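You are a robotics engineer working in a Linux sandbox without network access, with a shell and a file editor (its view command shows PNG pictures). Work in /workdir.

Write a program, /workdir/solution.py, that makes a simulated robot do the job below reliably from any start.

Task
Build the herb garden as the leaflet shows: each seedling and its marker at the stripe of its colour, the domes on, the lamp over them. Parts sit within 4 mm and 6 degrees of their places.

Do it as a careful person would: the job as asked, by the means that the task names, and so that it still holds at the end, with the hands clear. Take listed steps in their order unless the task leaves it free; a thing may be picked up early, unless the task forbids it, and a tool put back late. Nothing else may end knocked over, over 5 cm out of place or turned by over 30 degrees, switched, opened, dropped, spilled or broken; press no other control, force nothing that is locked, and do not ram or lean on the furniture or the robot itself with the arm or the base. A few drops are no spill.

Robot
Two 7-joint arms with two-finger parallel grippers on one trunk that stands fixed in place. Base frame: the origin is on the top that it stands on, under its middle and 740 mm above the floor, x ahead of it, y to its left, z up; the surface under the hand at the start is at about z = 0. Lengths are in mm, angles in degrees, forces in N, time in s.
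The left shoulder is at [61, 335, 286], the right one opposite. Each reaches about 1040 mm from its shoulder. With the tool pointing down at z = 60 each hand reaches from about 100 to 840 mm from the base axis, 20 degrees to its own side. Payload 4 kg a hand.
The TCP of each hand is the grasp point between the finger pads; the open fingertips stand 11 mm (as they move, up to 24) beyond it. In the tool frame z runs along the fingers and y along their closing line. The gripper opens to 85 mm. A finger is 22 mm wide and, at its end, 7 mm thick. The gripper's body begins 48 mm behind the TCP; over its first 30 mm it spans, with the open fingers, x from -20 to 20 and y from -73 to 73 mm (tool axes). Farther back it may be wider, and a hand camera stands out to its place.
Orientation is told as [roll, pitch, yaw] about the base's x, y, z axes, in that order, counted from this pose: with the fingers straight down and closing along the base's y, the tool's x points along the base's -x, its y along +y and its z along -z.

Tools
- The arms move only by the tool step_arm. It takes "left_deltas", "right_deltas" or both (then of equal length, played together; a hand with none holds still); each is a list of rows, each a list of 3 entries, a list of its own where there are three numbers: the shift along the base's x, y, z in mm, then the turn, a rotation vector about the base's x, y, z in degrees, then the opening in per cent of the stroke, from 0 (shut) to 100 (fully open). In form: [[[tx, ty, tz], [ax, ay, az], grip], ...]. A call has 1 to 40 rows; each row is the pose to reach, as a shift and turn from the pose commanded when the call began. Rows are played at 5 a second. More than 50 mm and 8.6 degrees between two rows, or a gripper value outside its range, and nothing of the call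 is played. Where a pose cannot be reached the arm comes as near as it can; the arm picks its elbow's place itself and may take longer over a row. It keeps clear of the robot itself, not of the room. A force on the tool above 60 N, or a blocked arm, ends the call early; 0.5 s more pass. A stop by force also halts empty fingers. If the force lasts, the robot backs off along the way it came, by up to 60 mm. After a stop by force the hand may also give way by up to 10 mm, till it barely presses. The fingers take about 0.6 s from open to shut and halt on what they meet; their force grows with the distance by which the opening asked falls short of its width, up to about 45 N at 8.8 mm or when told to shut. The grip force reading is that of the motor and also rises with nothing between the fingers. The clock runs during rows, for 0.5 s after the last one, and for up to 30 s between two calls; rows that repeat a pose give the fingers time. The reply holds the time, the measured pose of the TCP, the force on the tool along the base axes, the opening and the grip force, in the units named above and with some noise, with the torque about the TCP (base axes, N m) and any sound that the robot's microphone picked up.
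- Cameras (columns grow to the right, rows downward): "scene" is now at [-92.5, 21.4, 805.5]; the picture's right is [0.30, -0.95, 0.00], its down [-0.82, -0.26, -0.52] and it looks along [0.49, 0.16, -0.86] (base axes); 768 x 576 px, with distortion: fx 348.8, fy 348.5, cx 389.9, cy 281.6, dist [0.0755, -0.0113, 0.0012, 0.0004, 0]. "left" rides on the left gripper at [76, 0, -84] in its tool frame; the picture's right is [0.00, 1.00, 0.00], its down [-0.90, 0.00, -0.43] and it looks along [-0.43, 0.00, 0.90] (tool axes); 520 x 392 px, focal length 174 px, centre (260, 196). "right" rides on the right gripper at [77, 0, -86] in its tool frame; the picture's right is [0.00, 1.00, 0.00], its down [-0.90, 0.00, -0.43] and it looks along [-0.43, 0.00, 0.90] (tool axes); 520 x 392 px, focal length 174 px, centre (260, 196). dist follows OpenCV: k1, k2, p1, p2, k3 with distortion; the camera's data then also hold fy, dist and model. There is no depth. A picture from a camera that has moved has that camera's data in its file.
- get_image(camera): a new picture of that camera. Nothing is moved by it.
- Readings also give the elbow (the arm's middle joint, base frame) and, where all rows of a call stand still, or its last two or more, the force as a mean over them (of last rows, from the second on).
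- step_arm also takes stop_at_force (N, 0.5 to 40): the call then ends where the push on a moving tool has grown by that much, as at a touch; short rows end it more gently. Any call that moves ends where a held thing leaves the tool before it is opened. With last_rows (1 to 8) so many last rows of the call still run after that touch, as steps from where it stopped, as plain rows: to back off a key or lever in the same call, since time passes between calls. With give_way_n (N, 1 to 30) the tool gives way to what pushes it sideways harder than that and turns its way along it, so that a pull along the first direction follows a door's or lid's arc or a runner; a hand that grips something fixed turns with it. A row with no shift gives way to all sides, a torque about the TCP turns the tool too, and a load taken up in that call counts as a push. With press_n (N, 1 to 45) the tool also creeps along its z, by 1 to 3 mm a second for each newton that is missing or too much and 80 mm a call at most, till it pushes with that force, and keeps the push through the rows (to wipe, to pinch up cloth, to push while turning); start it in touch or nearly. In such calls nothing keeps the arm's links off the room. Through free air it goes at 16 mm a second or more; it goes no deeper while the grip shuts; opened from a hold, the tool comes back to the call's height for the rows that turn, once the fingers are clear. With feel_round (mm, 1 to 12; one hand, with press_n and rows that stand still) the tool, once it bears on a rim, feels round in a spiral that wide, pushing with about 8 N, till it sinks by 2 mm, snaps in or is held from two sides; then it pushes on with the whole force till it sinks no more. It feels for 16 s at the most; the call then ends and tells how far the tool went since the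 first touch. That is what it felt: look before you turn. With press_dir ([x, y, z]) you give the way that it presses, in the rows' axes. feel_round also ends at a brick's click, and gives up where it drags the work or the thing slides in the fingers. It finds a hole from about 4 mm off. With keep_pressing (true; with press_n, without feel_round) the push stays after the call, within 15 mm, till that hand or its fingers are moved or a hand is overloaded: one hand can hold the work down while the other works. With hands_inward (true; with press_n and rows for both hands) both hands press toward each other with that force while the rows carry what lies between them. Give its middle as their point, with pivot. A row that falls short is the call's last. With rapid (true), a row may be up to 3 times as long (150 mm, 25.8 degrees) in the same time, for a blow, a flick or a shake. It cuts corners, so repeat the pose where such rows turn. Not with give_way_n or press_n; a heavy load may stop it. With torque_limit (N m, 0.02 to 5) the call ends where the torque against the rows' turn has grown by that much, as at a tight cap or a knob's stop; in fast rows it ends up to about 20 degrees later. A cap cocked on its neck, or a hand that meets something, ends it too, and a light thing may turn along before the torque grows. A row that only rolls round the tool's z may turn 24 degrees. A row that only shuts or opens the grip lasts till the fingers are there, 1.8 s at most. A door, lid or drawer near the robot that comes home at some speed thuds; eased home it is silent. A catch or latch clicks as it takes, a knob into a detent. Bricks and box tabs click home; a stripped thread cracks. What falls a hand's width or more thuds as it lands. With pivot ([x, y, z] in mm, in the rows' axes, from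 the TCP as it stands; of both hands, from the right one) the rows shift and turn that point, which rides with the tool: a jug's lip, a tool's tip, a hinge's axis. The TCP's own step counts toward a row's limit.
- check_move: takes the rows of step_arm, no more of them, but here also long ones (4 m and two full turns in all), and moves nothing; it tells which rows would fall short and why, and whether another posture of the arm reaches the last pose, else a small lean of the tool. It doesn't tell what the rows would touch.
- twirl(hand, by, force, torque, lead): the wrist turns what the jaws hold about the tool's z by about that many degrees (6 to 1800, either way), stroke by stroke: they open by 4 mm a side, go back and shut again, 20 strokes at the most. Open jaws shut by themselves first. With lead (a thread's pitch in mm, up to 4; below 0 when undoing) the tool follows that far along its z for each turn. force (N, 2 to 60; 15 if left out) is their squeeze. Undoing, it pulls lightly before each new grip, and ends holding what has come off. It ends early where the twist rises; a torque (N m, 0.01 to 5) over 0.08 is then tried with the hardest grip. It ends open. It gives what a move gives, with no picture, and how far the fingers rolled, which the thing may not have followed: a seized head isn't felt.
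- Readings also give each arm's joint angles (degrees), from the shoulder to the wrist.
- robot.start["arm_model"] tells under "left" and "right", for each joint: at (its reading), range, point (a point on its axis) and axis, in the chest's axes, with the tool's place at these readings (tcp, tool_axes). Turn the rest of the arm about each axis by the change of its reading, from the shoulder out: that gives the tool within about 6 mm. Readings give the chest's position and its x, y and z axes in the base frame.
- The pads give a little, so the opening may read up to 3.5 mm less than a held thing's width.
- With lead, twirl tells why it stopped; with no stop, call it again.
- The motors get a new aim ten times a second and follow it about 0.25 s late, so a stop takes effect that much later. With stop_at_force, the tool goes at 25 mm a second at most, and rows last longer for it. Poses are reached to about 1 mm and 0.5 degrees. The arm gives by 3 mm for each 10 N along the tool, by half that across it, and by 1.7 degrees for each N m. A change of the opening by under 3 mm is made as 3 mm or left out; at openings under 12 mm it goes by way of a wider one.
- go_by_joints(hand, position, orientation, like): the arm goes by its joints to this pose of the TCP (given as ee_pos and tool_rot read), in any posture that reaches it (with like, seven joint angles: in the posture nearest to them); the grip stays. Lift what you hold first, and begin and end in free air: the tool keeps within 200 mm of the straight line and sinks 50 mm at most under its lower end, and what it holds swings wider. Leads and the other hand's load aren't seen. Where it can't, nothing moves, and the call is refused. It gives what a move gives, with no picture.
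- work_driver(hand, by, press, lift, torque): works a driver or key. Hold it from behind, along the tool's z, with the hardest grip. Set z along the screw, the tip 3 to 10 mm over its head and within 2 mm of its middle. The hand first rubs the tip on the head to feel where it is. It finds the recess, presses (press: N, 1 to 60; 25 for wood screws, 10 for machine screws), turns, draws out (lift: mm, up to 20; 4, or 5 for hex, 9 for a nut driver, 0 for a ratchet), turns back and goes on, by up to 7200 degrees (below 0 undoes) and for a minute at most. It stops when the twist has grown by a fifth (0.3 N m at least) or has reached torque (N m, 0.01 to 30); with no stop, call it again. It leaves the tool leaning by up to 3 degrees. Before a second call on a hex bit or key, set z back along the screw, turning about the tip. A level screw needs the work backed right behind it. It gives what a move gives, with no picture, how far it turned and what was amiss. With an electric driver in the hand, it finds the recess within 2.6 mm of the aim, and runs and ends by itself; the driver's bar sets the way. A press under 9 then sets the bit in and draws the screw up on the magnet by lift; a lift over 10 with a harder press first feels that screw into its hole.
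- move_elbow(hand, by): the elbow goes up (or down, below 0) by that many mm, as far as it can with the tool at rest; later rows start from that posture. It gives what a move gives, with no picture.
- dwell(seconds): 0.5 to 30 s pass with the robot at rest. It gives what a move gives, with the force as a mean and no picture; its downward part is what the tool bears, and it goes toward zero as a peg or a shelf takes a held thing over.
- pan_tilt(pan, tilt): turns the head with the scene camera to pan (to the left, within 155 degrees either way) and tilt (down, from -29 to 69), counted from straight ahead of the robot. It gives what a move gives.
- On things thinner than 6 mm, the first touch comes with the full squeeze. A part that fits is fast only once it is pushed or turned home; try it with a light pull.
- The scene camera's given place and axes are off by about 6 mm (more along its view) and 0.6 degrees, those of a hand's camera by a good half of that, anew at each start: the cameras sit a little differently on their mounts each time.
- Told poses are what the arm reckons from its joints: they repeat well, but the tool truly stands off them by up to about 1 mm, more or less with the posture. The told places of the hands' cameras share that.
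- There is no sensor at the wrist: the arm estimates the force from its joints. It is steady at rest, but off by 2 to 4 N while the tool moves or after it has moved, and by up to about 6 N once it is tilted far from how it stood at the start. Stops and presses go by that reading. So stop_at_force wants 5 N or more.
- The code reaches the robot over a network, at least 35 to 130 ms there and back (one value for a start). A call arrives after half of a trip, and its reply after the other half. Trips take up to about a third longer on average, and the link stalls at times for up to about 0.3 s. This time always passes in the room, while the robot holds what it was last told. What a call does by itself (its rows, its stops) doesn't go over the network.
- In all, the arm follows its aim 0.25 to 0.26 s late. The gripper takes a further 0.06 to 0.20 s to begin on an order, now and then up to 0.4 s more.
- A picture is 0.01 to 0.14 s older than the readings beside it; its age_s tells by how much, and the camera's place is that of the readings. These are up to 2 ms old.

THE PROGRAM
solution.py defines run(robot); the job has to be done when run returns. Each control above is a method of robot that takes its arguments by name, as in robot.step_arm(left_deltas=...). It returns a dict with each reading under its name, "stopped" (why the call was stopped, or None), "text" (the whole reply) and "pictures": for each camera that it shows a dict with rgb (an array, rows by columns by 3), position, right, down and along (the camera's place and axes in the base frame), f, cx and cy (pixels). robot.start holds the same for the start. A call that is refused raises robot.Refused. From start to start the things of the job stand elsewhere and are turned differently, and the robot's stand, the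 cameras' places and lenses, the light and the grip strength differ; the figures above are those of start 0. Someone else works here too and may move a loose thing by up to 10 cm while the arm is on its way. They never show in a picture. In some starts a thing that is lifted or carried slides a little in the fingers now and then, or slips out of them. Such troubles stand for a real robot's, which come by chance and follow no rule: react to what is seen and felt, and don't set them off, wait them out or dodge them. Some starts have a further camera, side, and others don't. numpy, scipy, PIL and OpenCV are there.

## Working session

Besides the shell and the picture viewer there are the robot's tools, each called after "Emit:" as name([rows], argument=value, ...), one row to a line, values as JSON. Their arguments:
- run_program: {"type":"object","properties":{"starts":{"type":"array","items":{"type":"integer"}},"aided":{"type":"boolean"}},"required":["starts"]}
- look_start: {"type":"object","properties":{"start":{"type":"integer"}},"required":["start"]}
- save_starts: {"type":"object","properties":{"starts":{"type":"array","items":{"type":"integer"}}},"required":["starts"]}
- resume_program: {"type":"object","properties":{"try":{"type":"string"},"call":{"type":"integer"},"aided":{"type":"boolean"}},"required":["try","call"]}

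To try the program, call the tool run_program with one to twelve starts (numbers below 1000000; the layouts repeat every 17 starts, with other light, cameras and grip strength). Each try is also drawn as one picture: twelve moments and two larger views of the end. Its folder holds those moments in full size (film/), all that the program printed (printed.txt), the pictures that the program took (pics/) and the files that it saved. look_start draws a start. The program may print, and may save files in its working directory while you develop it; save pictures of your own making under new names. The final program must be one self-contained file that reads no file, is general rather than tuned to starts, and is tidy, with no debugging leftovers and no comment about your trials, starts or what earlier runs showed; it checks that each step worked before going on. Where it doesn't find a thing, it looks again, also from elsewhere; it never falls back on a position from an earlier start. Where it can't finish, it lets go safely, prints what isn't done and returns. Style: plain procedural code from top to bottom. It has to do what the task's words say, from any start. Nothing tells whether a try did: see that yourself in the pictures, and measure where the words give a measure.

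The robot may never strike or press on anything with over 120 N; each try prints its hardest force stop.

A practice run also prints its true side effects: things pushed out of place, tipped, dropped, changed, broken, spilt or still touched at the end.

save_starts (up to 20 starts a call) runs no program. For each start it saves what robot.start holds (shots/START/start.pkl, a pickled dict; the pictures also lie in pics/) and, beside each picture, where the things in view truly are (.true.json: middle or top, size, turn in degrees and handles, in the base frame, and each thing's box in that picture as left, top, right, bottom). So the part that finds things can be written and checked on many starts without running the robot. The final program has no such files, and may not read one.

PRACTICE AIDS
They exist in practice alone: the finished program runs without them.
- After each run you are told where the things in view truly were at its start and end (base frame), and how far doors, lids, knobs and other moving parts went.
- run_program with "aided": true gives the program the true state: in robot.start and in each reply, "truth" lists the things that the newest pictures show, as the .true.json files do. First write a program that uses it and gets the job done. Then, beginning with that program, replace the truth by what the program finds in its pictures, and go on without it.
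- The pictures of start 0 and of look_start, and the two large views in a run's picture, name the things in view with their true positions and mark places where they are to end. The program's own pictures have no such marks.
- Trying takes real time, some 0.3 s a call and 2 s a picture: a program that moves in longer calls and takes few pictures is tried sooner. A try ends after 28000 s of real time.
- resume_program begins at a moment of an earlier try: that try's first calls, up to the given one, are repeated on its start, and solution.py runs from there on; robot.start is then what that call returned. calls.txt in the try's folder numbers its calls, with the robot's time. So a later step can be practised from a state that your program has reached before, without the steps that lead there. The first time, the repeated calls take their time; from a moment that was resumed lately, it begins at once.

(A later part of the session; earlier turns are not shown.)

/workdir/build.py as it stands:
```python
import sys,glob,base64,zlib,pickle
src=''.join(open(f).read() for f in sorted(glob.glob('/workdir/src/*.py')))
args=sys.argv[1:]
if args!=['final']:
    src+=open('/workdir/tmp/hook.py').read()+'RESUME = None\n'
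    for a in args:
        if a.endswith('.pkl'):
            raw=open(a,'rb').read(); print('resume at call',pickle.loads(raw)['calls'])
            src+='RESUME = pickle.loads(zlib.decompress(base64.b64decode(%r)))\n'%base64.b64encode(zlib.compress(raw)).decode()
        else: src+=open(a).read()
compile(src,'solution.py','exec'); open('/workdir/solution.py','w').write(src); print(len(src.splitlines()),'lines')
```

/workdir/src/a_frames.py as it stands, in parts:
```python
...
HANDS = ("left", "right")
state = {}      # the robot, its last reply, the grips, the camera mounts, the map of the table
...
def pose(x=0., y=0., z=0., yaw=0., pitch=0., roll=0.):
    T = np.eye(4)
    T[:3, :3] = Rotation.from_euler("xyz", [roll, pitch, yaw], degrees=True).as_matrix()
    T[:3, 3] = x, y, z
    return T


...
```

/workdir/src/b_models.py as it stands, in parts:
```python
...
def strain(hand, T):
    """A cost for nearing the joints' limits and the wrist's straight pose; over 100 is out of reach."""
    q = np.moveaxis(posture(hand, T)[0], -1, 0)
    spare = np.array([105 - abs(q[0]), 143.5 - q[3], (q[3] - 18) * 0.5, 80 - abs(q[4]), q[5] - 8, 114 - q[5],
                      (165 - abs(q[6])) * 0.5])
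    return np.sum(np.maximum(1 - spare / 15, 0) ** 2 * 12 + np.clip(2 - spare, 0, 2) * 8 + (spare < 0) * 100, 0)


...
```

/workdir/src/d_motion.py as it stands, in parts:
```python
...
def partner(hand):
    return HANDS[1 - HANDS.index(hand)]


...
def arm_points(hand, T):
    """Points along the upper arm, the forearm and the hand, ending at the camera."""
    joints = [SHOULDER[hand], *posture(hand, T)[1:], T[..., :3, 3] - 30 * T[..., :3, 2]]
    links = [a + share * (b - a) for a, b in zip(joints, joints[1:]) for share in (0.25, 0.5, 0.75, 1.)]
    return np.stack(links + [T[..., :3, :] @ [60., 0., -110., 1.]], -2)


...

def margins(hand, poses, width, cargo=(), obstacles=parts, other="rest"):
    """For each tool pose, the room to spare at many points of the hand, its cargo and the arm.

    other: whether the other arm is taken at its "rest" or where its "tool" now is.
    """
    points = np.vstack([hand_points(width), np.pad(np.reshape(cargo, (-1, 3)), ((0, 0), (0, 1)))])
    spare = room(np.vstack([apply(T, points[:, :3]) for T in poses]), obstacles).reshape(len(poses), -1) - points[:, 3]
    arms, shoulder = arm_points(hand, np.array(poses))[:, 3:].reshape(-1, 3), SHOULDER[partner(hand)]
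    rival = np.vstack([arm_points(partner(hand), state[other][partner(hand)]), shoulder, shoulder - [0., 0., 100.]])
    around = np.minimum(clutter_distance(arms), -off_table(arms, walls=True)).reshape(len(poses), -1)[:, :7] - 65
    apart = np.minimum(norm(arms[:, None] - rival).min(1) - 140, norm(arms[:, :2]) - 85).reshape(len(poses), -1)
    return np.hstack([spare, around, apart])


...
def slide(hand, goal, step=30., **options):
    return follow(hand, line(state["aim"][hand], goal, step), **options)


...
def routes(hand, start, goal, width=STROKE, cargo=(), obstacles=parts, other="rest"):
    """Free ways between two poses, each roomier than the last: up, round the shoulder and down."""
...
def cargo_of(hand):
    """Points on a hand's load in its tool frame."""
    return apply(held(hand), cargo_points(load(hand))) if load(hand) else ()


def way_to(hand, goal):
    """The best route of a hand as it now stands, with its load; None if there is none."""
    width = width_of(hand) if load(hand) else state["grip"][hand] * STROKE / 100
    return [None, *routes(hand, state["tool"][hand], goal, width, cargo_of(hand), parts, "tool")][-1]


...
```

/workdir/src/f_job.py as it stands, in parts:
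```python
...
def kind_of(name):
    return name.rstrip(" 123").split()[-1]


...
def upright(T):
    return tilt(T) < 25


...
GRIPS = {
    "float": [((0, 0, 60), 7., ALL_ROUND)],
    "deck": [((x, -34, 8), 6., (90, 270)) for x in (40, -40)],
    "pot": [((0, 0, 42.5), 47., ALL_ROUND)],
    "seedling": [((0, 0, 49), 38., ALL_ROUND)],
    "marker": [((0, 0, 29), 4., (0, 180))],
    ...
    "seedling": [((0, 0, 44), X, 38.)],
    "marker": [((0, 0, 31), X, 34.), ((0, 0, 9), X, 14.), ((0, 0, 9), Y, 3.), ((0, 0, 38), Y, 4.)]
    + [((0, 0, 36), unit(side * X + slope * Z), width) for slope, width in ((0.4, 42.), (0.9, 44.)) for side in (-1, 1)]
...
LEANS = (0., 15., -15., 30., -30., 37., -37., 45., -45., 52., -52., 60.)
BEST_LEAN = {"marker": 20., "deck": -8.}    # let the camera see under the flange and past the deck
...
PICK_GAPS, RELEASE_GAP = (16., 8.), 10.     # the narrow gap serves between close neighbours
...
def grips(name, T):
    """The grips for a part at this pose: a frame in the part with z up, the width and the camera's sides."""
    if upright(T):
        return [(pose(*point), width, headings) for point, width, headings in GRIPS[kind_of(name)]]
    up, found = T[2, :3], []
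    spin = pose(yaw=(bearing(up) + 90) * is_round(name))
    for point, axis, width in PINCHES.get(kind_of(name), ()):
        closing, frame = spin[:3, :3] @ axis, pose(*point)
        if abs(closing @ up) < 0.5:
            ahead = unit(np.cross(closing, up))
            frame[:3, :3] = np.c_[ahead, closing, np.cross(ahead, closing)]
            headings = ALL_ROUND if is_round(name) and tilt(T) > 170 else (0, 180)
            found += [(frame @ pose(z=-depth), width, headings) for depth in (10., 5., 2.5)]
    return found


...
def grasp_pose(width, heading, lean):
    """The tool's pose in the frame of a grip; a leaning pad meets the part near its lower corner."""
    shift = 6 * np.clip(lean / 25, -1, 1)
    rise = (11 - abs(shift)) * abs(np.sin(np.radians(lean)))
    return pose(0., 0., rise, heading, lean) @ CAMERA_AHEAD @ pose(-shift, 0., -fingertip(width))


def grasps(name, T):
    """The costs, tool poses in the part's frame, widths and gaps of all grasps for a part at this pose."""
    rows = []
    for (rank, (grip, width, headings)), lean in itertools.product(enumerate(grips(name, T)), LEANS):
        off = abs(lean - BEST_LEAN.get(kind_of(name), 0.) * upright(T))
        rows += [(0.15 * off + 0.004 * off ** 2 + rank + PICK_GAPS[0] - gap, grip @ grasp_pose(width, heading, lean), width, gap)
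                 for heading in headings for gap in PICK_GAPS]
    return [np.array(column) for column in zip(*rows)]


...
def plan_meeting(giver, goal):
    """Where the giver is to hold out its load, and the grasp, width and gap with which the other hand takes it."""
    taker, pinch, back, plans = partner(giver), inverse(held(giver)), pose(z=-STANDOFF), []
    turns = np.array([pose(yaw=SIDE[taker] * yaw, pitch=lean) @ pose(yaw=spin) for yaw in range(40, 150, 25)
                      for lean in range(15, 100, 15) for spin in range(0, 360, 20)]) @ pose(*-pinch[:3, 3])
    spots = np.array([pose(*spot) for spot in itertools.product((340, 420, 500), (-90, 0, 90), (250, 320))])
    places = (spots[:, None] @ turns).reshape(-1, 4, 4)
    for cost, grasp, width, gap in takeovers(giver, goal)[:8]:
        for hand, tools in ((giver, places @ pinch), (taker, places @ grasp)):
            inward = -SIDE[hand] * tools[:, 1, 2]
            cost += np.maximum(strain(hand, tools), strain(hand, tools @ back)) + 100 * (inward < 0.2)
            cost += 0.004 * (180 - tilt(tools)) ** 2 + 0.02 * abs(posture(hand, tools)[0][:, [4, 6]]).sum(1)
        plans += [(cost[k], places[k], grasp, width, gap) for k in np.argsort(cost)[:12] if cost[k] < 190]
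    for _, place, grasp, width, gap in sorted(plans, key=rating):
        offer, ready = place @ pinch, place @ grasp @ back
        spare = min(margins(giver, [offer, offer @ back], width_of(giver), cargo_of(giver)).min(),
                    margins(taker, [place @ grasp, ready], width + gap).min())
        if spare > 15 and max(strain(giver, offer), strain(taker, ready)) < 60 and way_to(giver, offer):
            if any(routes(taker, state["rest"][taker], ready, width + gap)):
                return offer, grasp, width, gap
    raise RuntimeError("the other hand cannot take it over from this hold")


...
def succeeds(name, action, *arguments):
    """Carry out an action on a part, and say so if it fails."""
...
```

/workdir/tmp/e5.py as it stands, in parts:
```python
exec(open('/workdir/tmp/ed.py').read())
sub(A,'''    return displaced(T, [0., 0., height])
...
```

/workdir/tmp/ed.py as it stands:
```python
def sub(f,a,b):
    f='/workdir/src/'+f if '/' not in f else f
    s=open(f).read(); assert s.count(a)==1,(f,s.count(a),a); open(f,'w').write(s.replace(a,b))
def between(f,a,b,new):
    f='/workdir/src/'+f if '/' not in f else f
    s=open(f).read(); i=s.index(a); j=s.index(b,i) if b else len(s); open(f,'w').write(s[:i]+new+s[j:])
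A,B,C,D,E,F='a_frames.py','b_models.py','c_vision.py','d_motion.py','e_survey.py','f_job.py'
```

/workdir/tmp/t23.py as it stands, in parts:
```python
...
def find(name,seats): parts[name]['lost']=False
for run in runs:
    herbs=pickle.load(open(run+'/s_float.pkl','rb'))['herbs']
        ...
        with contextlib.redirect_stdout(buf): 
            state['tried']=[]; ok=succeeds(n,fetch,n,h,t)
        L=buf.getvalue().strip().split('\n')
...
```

```bash
cd /workdir && cat > tmp/e1.py <<'EOF'
exec(open('/workdir/tmp/ed.py').read())
sub(F,'''[((0, 0, 31), X, 34.), ((0, 0, 9), X, 14.), ((0, 0, 9), Y, 3.), ((0, 0, 38), Y, 4.)]''','''[((0, 0, 31), X, 34.), ((0, 0, 9), X, 14.), ((0, 0, 5), Y, 3.), ((0, 0, 42), Y, 4.)]''')
sub(F,'''    """The grips for a part at this pose: a frame in the part with z up, the width and the camera's sides."""
    if upright(T):
        return [(pose(*point), width, headings) for point, width, headings in GRIPS[kind_of(name)]]
''','''    """The grips for a part at this pose: a cost, a frame in the part with z up, the width and the camera's sides."""
    if upright(T):
        return [(rank, pose(*point), *more) for rank, (point, *more) in enumerate(GRIPS[kind_of(name)])]
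''')
sub(F,'''            found += [(frame @ pose(z=-depth), width, headings) for depth in (10., 5., 2.5)]
''','''            cost = 12 * np.sqrt(len(found) / 3)
            found += [(cost - 0.3 * depth, frame @ pose(z=-depth), width, headings) for depth in (10., 5., 2.5)]
''')
sub(F,'''    for (rank, (grip, width, headings)), lean in itertools.product(enumerate(grips(name, T)), LEANS):
        off = abs(lean - BEST_LEAN.get(kind_of(name), 0.) * upright(T))
        rows += [(0.15 * off + 0.004 * off ** 2 + rank + PICK_GAPS[0] - gap, grip @ grasp_pose(width, heading, lean), width, gap)
                 for heading in headings for gap in PICK_GAPS]
''','''    for (cost, grip, width, headings), lean in itertools.product(grips(name, T), LEANS):
        off = abs(lean - BEST_LEAN.get(kind_of(name), 0.) * upright(T))
        cost += 0.15 * off + 0.004 * off ** 2
        rows += [(cost + PICK_GAPS[0] - gap, grip @ grasp_pose(width, heading, lean), width, gap)
                 for heading in headings for gap in PICK_GAPS]
''')
sub('/workdir/tmp/t23.py',"state['tried']=[]; ok=succeeds(n,fetch,n,h,t)","ok=tries(n,h,t)")
sub('/workdir/tmp/t23.py',"for run in runs:","""def tries(n,h,t):
    state['tried']=[]
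    for k in range(3):
        if succeeds(n,fetch,n,h,t): return True
        for hand in HANDS: succeeds(n,free_hand,hand)
    return False
def creep(hand,goal,step=5.,force=10.): return slide(hand,goal,step)
for run in runs:""")
EOF
python3 tmp/e1.py && python3 build.py && R=$(awk '{print $2}' tmp/layouts.txt) && (timeout 560 python3 tmp/t23.py 1 marker $R > tmp/o1.txt 2>&1 & timeout 560 python3 tmp/t23.py 2 marker $R > tmp/o2.txt 2>&1; wait); cat tmp/o1.txt tmp/o2.txt | cut -c1-330
```

```text
2143 lines
022_start51 thyme marker [409.0, 400.0] tilt 96 dir 104 gap 25 OK 1s PINCH left at [0, 23, 3] w14+16 0.4s|MEET leans 59 49 own 30 q [-55, 83, -15] [-66, 30, 8] w4+16 0.6s
022_start51 chives marker [203.0, 113.0] tilt 96 dir 105 gap 25 OK 1s PINCH right at [0, 23, 31] w34+16 0.2s|MEET leans 38 45 own 0 q [16, 28, -12] [-41, 84, 46] w4+16 0.7s
021_start52 chives marker [271.0, -41.0] tilt 96 dir 75 gap -4 FAIL 6s PINCH left at [0, 13, 30] w34+16 2.1s|chives marker: it, or something beside it, is not where it was first seen|PINCH left at [0, 13, 30] w34+16 2.1s|chives marker: it, or something beside it, is not where it was first seen|chives marker: no hand can take it 
022_start53 chives marker [328.0, 270.0] tilt 90 dir 93 gap 25 FAIL 2s PINCH left at [16, 0, 2] w3+16 0.2s|MEET leans 45 23 own 37 q [-43, 81, -57] [1, 40, -2] w4+16 0.6s|chives marker: no free way for the left hand|chives marker: no free way for the left hand|PINCH right at [17, 0, 52] w4+16 0.2s|chives marker: the other hand c
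021_start54 chives marker [448.0, -64.0] tilt 96 dir -21 gap 4 OK 1s PINCH left at [0, 23, 3] w14+16 0.3s|MEET leans 52 59 own 15 q [-56, 71, 116] [-63, 74, 36] w4+16 0.6s
021_start55 basil marker [447.0, 185.0] tilt 96 dir -134 gap 25 OK 1s PINCH left at [0, 18, 29] w34+16 0.1s|MEET leans 38 60 own 0 q [3, 26, 10] [-57, 83, 52] w4+16 0.6s
021_start55 chives marker [366.0, -28.0] tilt 96 dir -131 gap -2 FAIL 7s chives marker: no hand can take it to its place|chives marker: no hand can take it to its place|chives marker: no hand can take it to its place
021_start56 chives marker [242.0, 263.0] tilt 90 dir -153 gap 25 OK 1s PINCH right at [14, 0, 5] w3+16 0.1s|MEET leans 30 60 own 0 q [-14, 27, 23] [-48, 86, -35] w4+16 0.6s
021_start57 chives marker [420.0, -122.0] tilt 96 dir -88 gap 12 FAIL 6s PINCH right at [0, 13, 30] w34+16 1.9s|chives marker: it, or something beside it, is not where it was first seen|PINCH right at [0, 13, 30] w34+16 2.0s|chives marker: it, or something beside it, is not where it was first seen|chives marker: no hand can take
022_start58 chives marker [405.0, 316.0] tilt 96 dir 145 gap 18 OK 2s PINCH left at [-2, 21, 25] w50+16 0.6s|chives marker: the other hand cannot take it over from this hold|PINCH left at [0, 18, 29] w34+16 0.3s|MEET leans 38 60 own 0 q [3, 26, 10] [-57, 83, 52] w4+16 0.4s
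022_start59 thyme marker [472.0, 238.0] tilt 96 dir -17 gap 4 OK 1s PINCH left at [-1, 19, 35] w44+16 0.2s|MEET leans 57 38 own 30 q [-60, 72, -57] [-49, 41, -6] w4+16 0.5s
022_start59 chives marker [488.0, 269.0] tilt 90 dir 51 gap 25 OK 1s PINCH left at [14, 0, 5] w3+16 0.1s|MEET leans 30 60 own 0 q [-14, 27, 23] [-48, 86, -35] w4+16 0.6s
022_start60 thyme marker [271.0, 53.0] tilt 96 dir -10 gap 25 OK 1s PINCH left at [0, 18, 29] w34+16 0.1s|MEET leans 38 59 own 15 q [-31, 33, 63] [-51, 85, 47] w4+16 0.5s
022_start60 chives marker [371.0, -103.0] tilt 96 dir 0 gap 3 OK 1s PINCH right at [0, 20, 31] w34+16 0.2s|MEET leans 38 45 own 0 q [3, 26, 8] [-46, 77, 37] w4+16 0.5s
022_start61 thyme marker [388.0, 430.0] tilt 96 dir 9 gap 25 OK 1s PINCH left at [0, 18, 29] w34+16 0.1s|MEET leans 38 60 own 0 q [3, 26, 10] [-57, 83, 52] w4+16 0.5s
022_start61 chives marker [475.0, 426.0] tilt 96 dir 103 gap 8 OK 2s PINCH left at [0, 18, 25] w50+16 0.6s|chives marker: the other hand cannot take it over from this hold|PINCH left at [0, 18, 29] w34+16 0.1s|MEET leans 52 45 own 0 q [-52, 79, -48] [-49, 26, -13] w4+16 0.5s
022_start63 basil marker [410.0, 300.0] tilt 96 dir 4 gap 19 OK 1s PINCH left at [0, 18, 29] w34+16 0.4s|MEET leans 38 60 own 0 q [3, 26, 10] [-57, 83, 52] w4+16 0.5s
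022_start63 chives marker [441.0, 309.0] tilt 96 dir 49 gap 7 OK 1s PINCH left at [0, 24, 9] w14+16 0.4s|MEET leans 38 44 own 15 q [-38, 40, 77] [-45, 77, 20] w4+16 0.6s
022_start47 chives marker [355.0, 241.0] tilt 96 dir 24 gap 6 OK 2s PINCH left at [0, 22, 36] w42+16 0.6s|MEET leans 37 44 own 15 q [11, 27, -2] [-40, 86, -138] w4+16 0.5s|chives marker: no free way for the right hand|PINCH left at [0, 20, 26] w34+16 0.1s|MEET leans 52 60 own 0 q [-57, 69, 94] [-61, 78, 26] w4+16 0.5s
022_start65 thyme marker [412.0, 104.0] tilt 96 dir -60 gap 16 OK 1s PINCH left at [0, 18, 29] w34+16 0.1s|MEET leans 38 60 own 0 q [3, 26, 10] [-57, 83, 52] w4+16 0.5s
022_start65 chives marker [468.0, -27.0] tilt 90 dir 78 gap 25 FAIL 3s PINCH left at [14, 0, 5] w3+16 0.1s|MEET leans 30 30 own 30 q [-27, 83, -59] [5, 28, -8] w4+16 0.5s|chives marker: no free way for the left hand|chives marker: no free way for the left hand|PINCH left at [12, 0, 12] w3+16 0.7s|chives marker: no free way for t
022_start51 chives marker [549.0, 532.0] tilt 90 dir -22 gap 25 OK 2s PINCH left at [11, 0, 25] w50+16 0.2s|chives marker: the other hand cannot take it over from this hold|PINCH left at [21, 0, 8] w3+16 0.1s|MEET leans 30 45 own 0 q [-14, 27, 23] [-41, 78, -46] w4+16 0.7s
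021_start52 chives marker [335.0, 170.0] tilt 96 dir -171 gap 14 OK 1s PINCH right at [0, 18, 29] w34+16 0.1s|MEET leans 38 60 own 0 q [3, 26, 10] [-57, 83, 52] w4+16 0.7s
022_start53 thyme marker [276.0, 243.0] tilt 96 dir -17 gap 5 OK 3s PINCH left at [5, 21, 25] w50+16 1.3s|thyme marker: the other hand cannot take it over from this hold|PINCH right at [0, 18, 29] w34+16 0.1s|MEET leans 46 49 own 37 q [-48, 76, -32] [-58, 52, 10] w4+16 0.4s
022_start53 chives marker [336.0, 310.0] tilt 90 dir 56 gap 25 OK 1s PINCH left at [21, 0, 8] w3+16 0.1s|MEET leans 45 67 own 37 q [-52, 27, 71] [-59, 91, -46] w4+16 0.5s
021_start54 chives marker [459.0, -62.0] tilt 96 dir -12 gap 13 OK 1s PINCH left at [0, 23, 3] w14+16 0.4s|MEET leans 59 49 own 30 q [-60, 78, -25] [-63, 50, 23] w4+16 0.5s
021_start55 chives marker [429.0, 146.0] tilt 96 dir 49 gap 10 OK 1s PINCH left at [0, 23, 3] w14+16 0.4s|MEET leans 52 59 own 15 q [-56, 71, 116] [-63, 74, 36] w4+16 0.7s
021_start56 basil marker [162.0, 139.0] tilt 96 dir -150 gap 7 OK 3s PINCH right at [0, 18, 25] w50+16 1.0s|basil marker: the other hand cannot take it over from this hold|PINCH right at [0, 18, 29] w34+16 0.2s|MEET leans 38 60 own 0 q [3, 26, 10] [-57, 83, 52] w4+16 0.5s
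021_start56 chives marker [323.0, 136.0] tilt 96 dir -113 gap 19 OK 1s PINCH left at [0, 23, 3] w14+16 0.4s|MEET leans 52 59 own 15 q [-60, 65, 120] [-62, 74, 41] w4+16 0.5s
021_start57 chives marker [472.0, 31.0] tilt 96 dir -168 gap 2 OK 1s PINCH left at [0, 18, 29] w34+16 0.1s|MEET leans 46 49 own 37 q [-57, 31, 116] [-45, 86, 37] w4+16 0.6s
022_start58 chives marker [391.0, 389.0] tilt 96 dir 71 gap 19 OK 1s PINCH left at [0, 18, 29] w34+16 0.1s|MEET leans 52 45 own 0 q [-52, 79, -48] [-49, 26, -13] w4+16 0.5s
022_start59 chives marker [351.0, 370.0] tilt 90 dir 151 gap 25 FAIL 2s PINCH left at [14, 0, 5] w3+16 0.2s|MEET leans 30 30 own 30 q [-27, 83, -59] [5, 28, -8] w4+16 0.6s|chives marker: no free way for the left hand|chives marker: no free way for the left hand|PINCH left at [24, 0, 11] w3+16 0.4s|chives marker: no free way for 
022_start60 basil marker [380.0, 13.0] tilt 96 dir 71 gap 15 OK 1s PINCH left at [0, 23, 3] w14+16 0.5s|MEET leans 52 59 own 15 q [-56, 71, 116] [-63, 74, 36] w4+16 0.6s
022_start60 thyme marker [268.0, -124.0] tilt 96 dir 3 gap -5 FAIL 7s thyme marker: no hand can take it to its place|thyme marker: no hand can take it to its place|thyme marker: no hand can take it to its place
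022_start60 chives marker [397.0, -147.0] tilt 96 dir -59 gap 9 OK 3s PINCH right at [0, 22, 36] w44+16 1.4s|MEET leans 43 38 own 30 q [-45, 68, 110] [-42, 56, 1] w4+16 1.0s
022_start61 chives marker [341.0, 209.0] tilt 96 dir 154 gap 3 FAIL 5s chives marker: no hand can take it to its place|chives marker: no hand can take it to its place|chives marker: no hand can take it to its place
022_start63 thyme marker [427.0, 337.0] tilt 96 dir 7 gap 11 OK 1s PINCH left at [0, 18, 29] w34+16 0.4s|MEET leans 38 60 own 0 q [3, 26, 10] [-57, 83, 52] w4+16 0.6s
022_start63 chives marker [539.0, 370.0] tilt 96 dir -2 gap 2 FAIL 2s chives marker: no hand can take it to its place|chives marker: no hand can take it to its place|chives marker: no hand can take it to its place
022_start47 chives marker [197.0, 80.0] tilt 96 dir 174 gap 21 OK 1s PINCH right at [0, 18, 29] w34+16 0.3s|MEET leans 38 60 own 0 q [3, 26, 10] [-57, 83, 52] w4+16 0.6s
022_start65 chives marker [385.0, 94.0] tilt 96 dir -29 gap 18 OK 1s PINCH left at [0, 18, 29] w34+16 0.3s|MEET leans 38 59 own 15 q [-20, 31, 44] [-53, 90, 35] w4+16 0.5s
```

```bash
cd /workdir && cat > tmp/e1.py <<'EOF'
exec(open('/workdir/tmp/ed.py').read())
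sub(F,'''            cost = 12 * np.sqrt(len(found) / 3)
''','''            cost = 3 + 12 * np.sqrt(len(found) / 3)
''')
sub(D,'''def margins(hand, poses, width, cargo=(), obstacles=parts, other="rest"):
    """For each tool pose, the room to spare at many points of the hand, its cargo and the arm.

    other: whether the other arm is taken at its "rest" or where its "tool" now is.
    """
''','''def margins(hand, poses, width, cargo=(), obstacles=parts, other=None):
    """For each tool pose, the room to spare at many points of the hand, its cargo and the arm.

    other: the pose of the other tool, if that is not at rest.
    """
    other = state["rest"][partner(hand)] if other is None else other
''')
sub(D,"arm_points(partner(hand), state[other][partner(hand)])","arm_points(partner(hand), other)")
sub(D,'obstacles=parts, other="rest"):\n    """Free ways','obstacles=parts, other=None):\n    """Free ways')
sub(D,'''    return [None, *routes(hand, state["tool"][hand], goal, width, cargo_of(hand), parts, "tool")][-1]''',
'''    other = state["tool"][partner(hand)]
    return [None, *routes(hand, state["tool"][hand], goal, width, cargo_of(hand), parts, other)][-1]''')
sub(F,'''        if spare > 15 and max(strain(giver, offer), strain(taker, ready)) < 60 and way_to(giver, offer):
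            if any(routes(taker, state["rest"][taker], ready, width + gap)):
                return offer, grasp, width, gap
''','''        if (spare > 15 and max(strain(giver, offer), strain(taker, ready)) < 60
                and any(routes(giver, offer @ back, state["rest"][giver], other=place @ grasp))
                and any(routes(taker, state["rest"][taker], ready, other=offer)) and way_to(giver, offer)):
            return offer, grasp, width, gap
''')
EOF
python3 tmp/e1.py && python3 build.py && R=$(awk '{print $2}' tmp/layouts.txt) && (timeout 560 python3 tmp/t23.py 1 marker $R > tmp/o1.txt 2>&1 & timeout 560 python3 tmp/t23.py 3 float,pot,seedling,dome,post,lamp $R > tmp/o2.txt 2>&1; wait); cat tmp/o1.txt tmp/o2.txt | awk '{print $2, $3}' | sed 's/\[.*//' | sort | uniq -c; cat tmp/o1.txt tmp/o2.txt | grep -E "FAIL|: " | cut -c1-330
```

```text
2146 lines
      2 basil marker
      3 basil seedling
     14 chives marker
     17 chives seedling
      1 dome 1
     14 dome 2
      1 dome 3
     17 float 
     13 lamp 
     13 post 
      3 pot 1
     17 pot 2
      3 pot 3
      5 thyme marker
      4 thyme seedling
021_start52 chives marker [271.0, -41.0] tilt 96 dir 75 gap -4 FAIL 6s chives marker: no hand can take it to its place|chives marker: no hand can take it to its place|chives marker: no hand can take it to its place
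021_start55 chives marker [366.0, -28.0] tilt 96 dir -131 gap -2 FAIL 6s chives marker: no hand can take it to its place|chives marker: no hand can take it to its place|chives marker: no hand can take it to its place
021_start57 chives marker [420.0, -122.0] tilt 96 dir -88 gap 12 FAIL 6s chives marker: no hand can take it to its place|chives marker: no hand can take it to its place|chives marker: no hand can take it to its place
022_start58 chives marker [405.0, 316.0] tilt 96 dir 145 gap 18 OK 2s PINCH left at [-2, 21, 25] w50+16 0.5s|chives marker: the other hand cannot take it over from this hold|PINCH left at [0, 18, 29] w34+16 0.3s|MEET leans 38 60 own 0 q [3, 26, 10] [-57, 83, 52] w4+16 0.4s
022_start61 chives marker [475.0, 426.0] tilt 96 dir 103 gap 8 OK 2s PINCH left at [0, 18, 25] w50+16 0.7s|chives marker: the other hand cannot take it over from this hold|PINCH left at [0, 18, 29] w34+16 0.1s|MEET leans 52 45 own 0 q [-52, 79, -48] [-49, 26, -13] w4+16 0.5s
022_start51 float [392.0, 291.0] tilt 99 dir -56 gap 10 FAIL 2s float: no hand can take it to its place|float: no hand can take it to its place|float: no hand can take it to its place
022_start51 pot 2 [273.0, -77.0] tilt 76 dir 51 gap 9 OK 9s PINCH right at [0, 9, 42] w56+16 0.1s|pot 2: the other hand cannot take it over from this hold|PINCH right at [0, 9, 42] w56+16 0.1s|pot 2: the other hand cannot take it over from this hold|PINCH right at [0, 9, 42] w56+16 0.1s|MEET leans 47 30 own 0 q [-63, 52, -56] [-
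022_start51 dome 2 [439.0, 59.0] tilt 90 dir -136 gap 11 FAIL 1s dome 2: no hand can take it to its place|dome 2: no hand can take it to its place|dome 2: no hand can take it to its place
021_start52 pot 2 [508.0, -499.0] tilt 180 dir -144 gap 25 FAIL 13s PINCH right at [0, 0, 30] w56+16 0.2s|pot 2: the other hand cannot take it over from this hold|PINCH right at [0, 0, 30] w56+16 0.3s|pot 2: the other hand cannot take it over from this hold|PINCH right at [0, 0, 30] w56+16 0.2s|pot 2: the other hand cannot take 
021_start52 pot 3 [543.0, -338.0] tilt 76 dir -71 gap 25 FAIL 8s PINCH right at [0, 9, 42] w56+16 0.1s|pot 3: the other hand cannot take it over from this hold|PINCH right at [0, 9, 42] w56+16 0.1s|pot 3: the other hand cannot take it over from this hold|PINCH right at [0, 9, 42] w56+16 0.1s|pot 3: the other hand cannot take it 
022_start53 float [248.0, 135.0] tilt 99 dir -168 gap 3 FAIL 2s float: no hand can take it to its place|float: no hand can take it to its place|float: no hand can take it to its place
022_start53 chives seedling [133.0, 76.0] tilt 90 dir 156 gap 11 FAIL 1s chives seedling: no hand can take it to its place|chives seedling: no hand can take it to its place|chives seedling: no hand can take it to its place
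022_start53 post [587.0, 545.0] tilt 90 dir 140 gap 25 OK 2s PINCH left at [0, 19, 150] w14+16 0.5s|post: the other hand cannot take it over from this hold|PINCH left at [0, 19, 85] w14+16 0.0s|MEET leans 31 45 own 15 q [7, 25, 6] [-40, 85, -39] w14+16 0.8s
021_start54 pot 1 [197.0, -518.0] tilt 180 dir 167 gap 13 FAIL 26s PINCH right at [1, -1, 28] w56+16 0.4s|pot 1: the other hand cannot take it over from this hold|PINCH right at [1, 1, 28] w56+16 0.4s|pot 1: the other hand cannot take it over from this hold|PINCH right at [1, 1, 28] w56+16 0.3s|pot 1: the other hand cannot take 
021_start54 basil seedling [237.0, -386.0] tilt 90 dir -161 gap 25 FAIL 0s basil seedling: no hand can take it to its place|basil seedling: no hand can take it to its place|basil seedling: no hand can take it to its place
021_start54 dome 2 [466.0, -447.0] tilt 180 dir 139 gap 25 FAIL 14s PINCH right at [0, 0, 12] w57+16 0.2s|dome 2: the other hand cannot take it over from this hold|PINCH right at [0, 0, 12] w57+16 0.2s|dome 2: the other hand cannot take it over from this hold|PINCH right at [0, 0, 12] w57+16 0.2s|dome 2: the other hand cannot ta
021_start55 dome 2 [551.0, -510.0] tilt 180 dir -13 gap 25 FAIL 12s PINCH right at [0, 0, 12] w57+16 0.2s|dome 2: the other hand cannot take it over from this hold|PINCH right at [0, 0, 12] w57+16 0.2s|dome 2: the other hand cannot take it over from this hold|PINCH right at [0, 0, 12] w57+16 0.2s|dome 2: the other hand cannot ta
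021_start57 pot 1 [434.0, -403.0] tilt 180 dir -143 gap 21 FAIL 14s PINCH right at [0, 0, 30] w56+16 0.7s|pot 1: the other hand cannot take it over from this hold|PINCH right at [0, 0, 30] w56+16 0.3s|pot 1: the other hand cannot take it over from this hold|PINCH right at [0, 0, 30] w56+16 0.3s|pot 1: the other hand cannot take 
021_start57 chives seedling [325.0, -385.0] tilt 90 dir -153 gap 11 FAIL 0s chives seedling: no hand can take it to its place|chives seedling: no hand can take it to its place|chives seedling: no hand can take it to its place
021_start57 dome 2 [465.0, -432.0] tilt 180 dir 78 gap 25 FAIL 13s PINCH right at [0, 0, 12] w57+16 0.2s|dome 2: the other hand cannot take it over from this hold|PINCH right at [0, 0, 12] w57+16 0.2s|dome 2: the other hand cannot take it over from this hold|PINCH right at [0, 0, 12] w57+16 0.2s|dome 2: the other hand cannot tak
022_start58 float [574.0, 419.0] tilt 99 dir -118 gap 19 FAIL 1s float: no hand can take it to its place|float: no hand can take it to its place|float: no hand can take it to its place
022_start59 pot 2 [254.0, -267.0] tilt 180 dir 51 gap 25 FAIL 17s PINCH right at [-1, 1, 28] w56+16 0.2s|pot 2: the other hand cannot take it over from this hold|PINCH right at [1, -1, 28] w56+16 0.2s|pot 2: the other hand cannot take it over from this hold|PINCH left at [0, 0, 30] w56+16 0.2s|pot 2: the other hand cannot take i
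022_start59 dome 1 [335.0, -119.0] tilt 180 dir -138 gap 25 FAIL 14s PINCH right at [0, 0, 12] w57+16 0.3s|dome 1: the other hand cannot take it over from this hold|PINCH right at [0, 0, 12] w57+16 0.3s|dome 1: the other hand cannot take it over from this hold|PINCH right at [0, 0, 12] w57+16 0.3s|dome 1: the other hand cannot t
022_start62 pot 2 [125.0, 22.0] tilt 76 dir -59 gap 25 FAIL 9s PINCH left at [0, 9, 42] w56+16 0.1s|pot 2: the other hand cannot take it over from this hold|PINCH left at [0, 9, 42] w56+16 0.1s|pot 2: the other hand cannot take it over from this hold|PINCH left at [0, 9, 42] w56+16 0.1s|pot 2: the other hand cannot take it over 
022_start63 pot 2 [410.0, -260.0] tilt 76 dir 110 gap 25 FAIL 8s PINCH right at [0, 9, 42] w56+16 0.1s|pot 2: the other hand cannot take it over from this hold|PINCH right at [0, 9, 42] w56+16 0.6s|pot 2: the other hand cannot take it over from this hold|PINCH right at [0, 9, 42] w56+16 0.3s|pot 2: the other hand cannot take it 
022_start47 pot 2 [239.0, -20.0] tilt 76 dir -79 gap 6 FAIL 2s pot 2: no hand can take it to its place|pot 2: no hand can take it to its place|pot 2: no hand can take it to its place
022_start65 dome 2 [445.0, -356.0] tilt 180 dir 28 gap 25 FAIL 13s PINCH right at [0, 0, 12] w57+16 0.2s|dome 2: the other hand cannot take it over from this hold|PINCH right at [0, 0, 12] w57+16 0.2s|dome 2: the other hand cannot take it over from this hold|PINCH right at [0, 0, 12] w57+16 0.2s|dome 2: the other hand cannot tak
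022_start65 lamp [392.0, -75.0] tilt 180 dir 19 gap 9 OK 4s PINCH left at [0, 59, -3] w25+16 0.8s|lamp: the other hand cannot take it over from this hold|PINCH right at [45, 0, -1] w32+16 0.1s|MEET leans 105 60 own 15 q [-76, 103, 87] [-71, 61, 99] w25+16 0.8s
022_start50 pot 2 [686.0, -512.0] tilt 76 dir 62 gap 21 FAIL 1s pot 2: no hand can take it to its place|pot 2: no hand can take it to its place|pot 2: no hand can take it to its place
```

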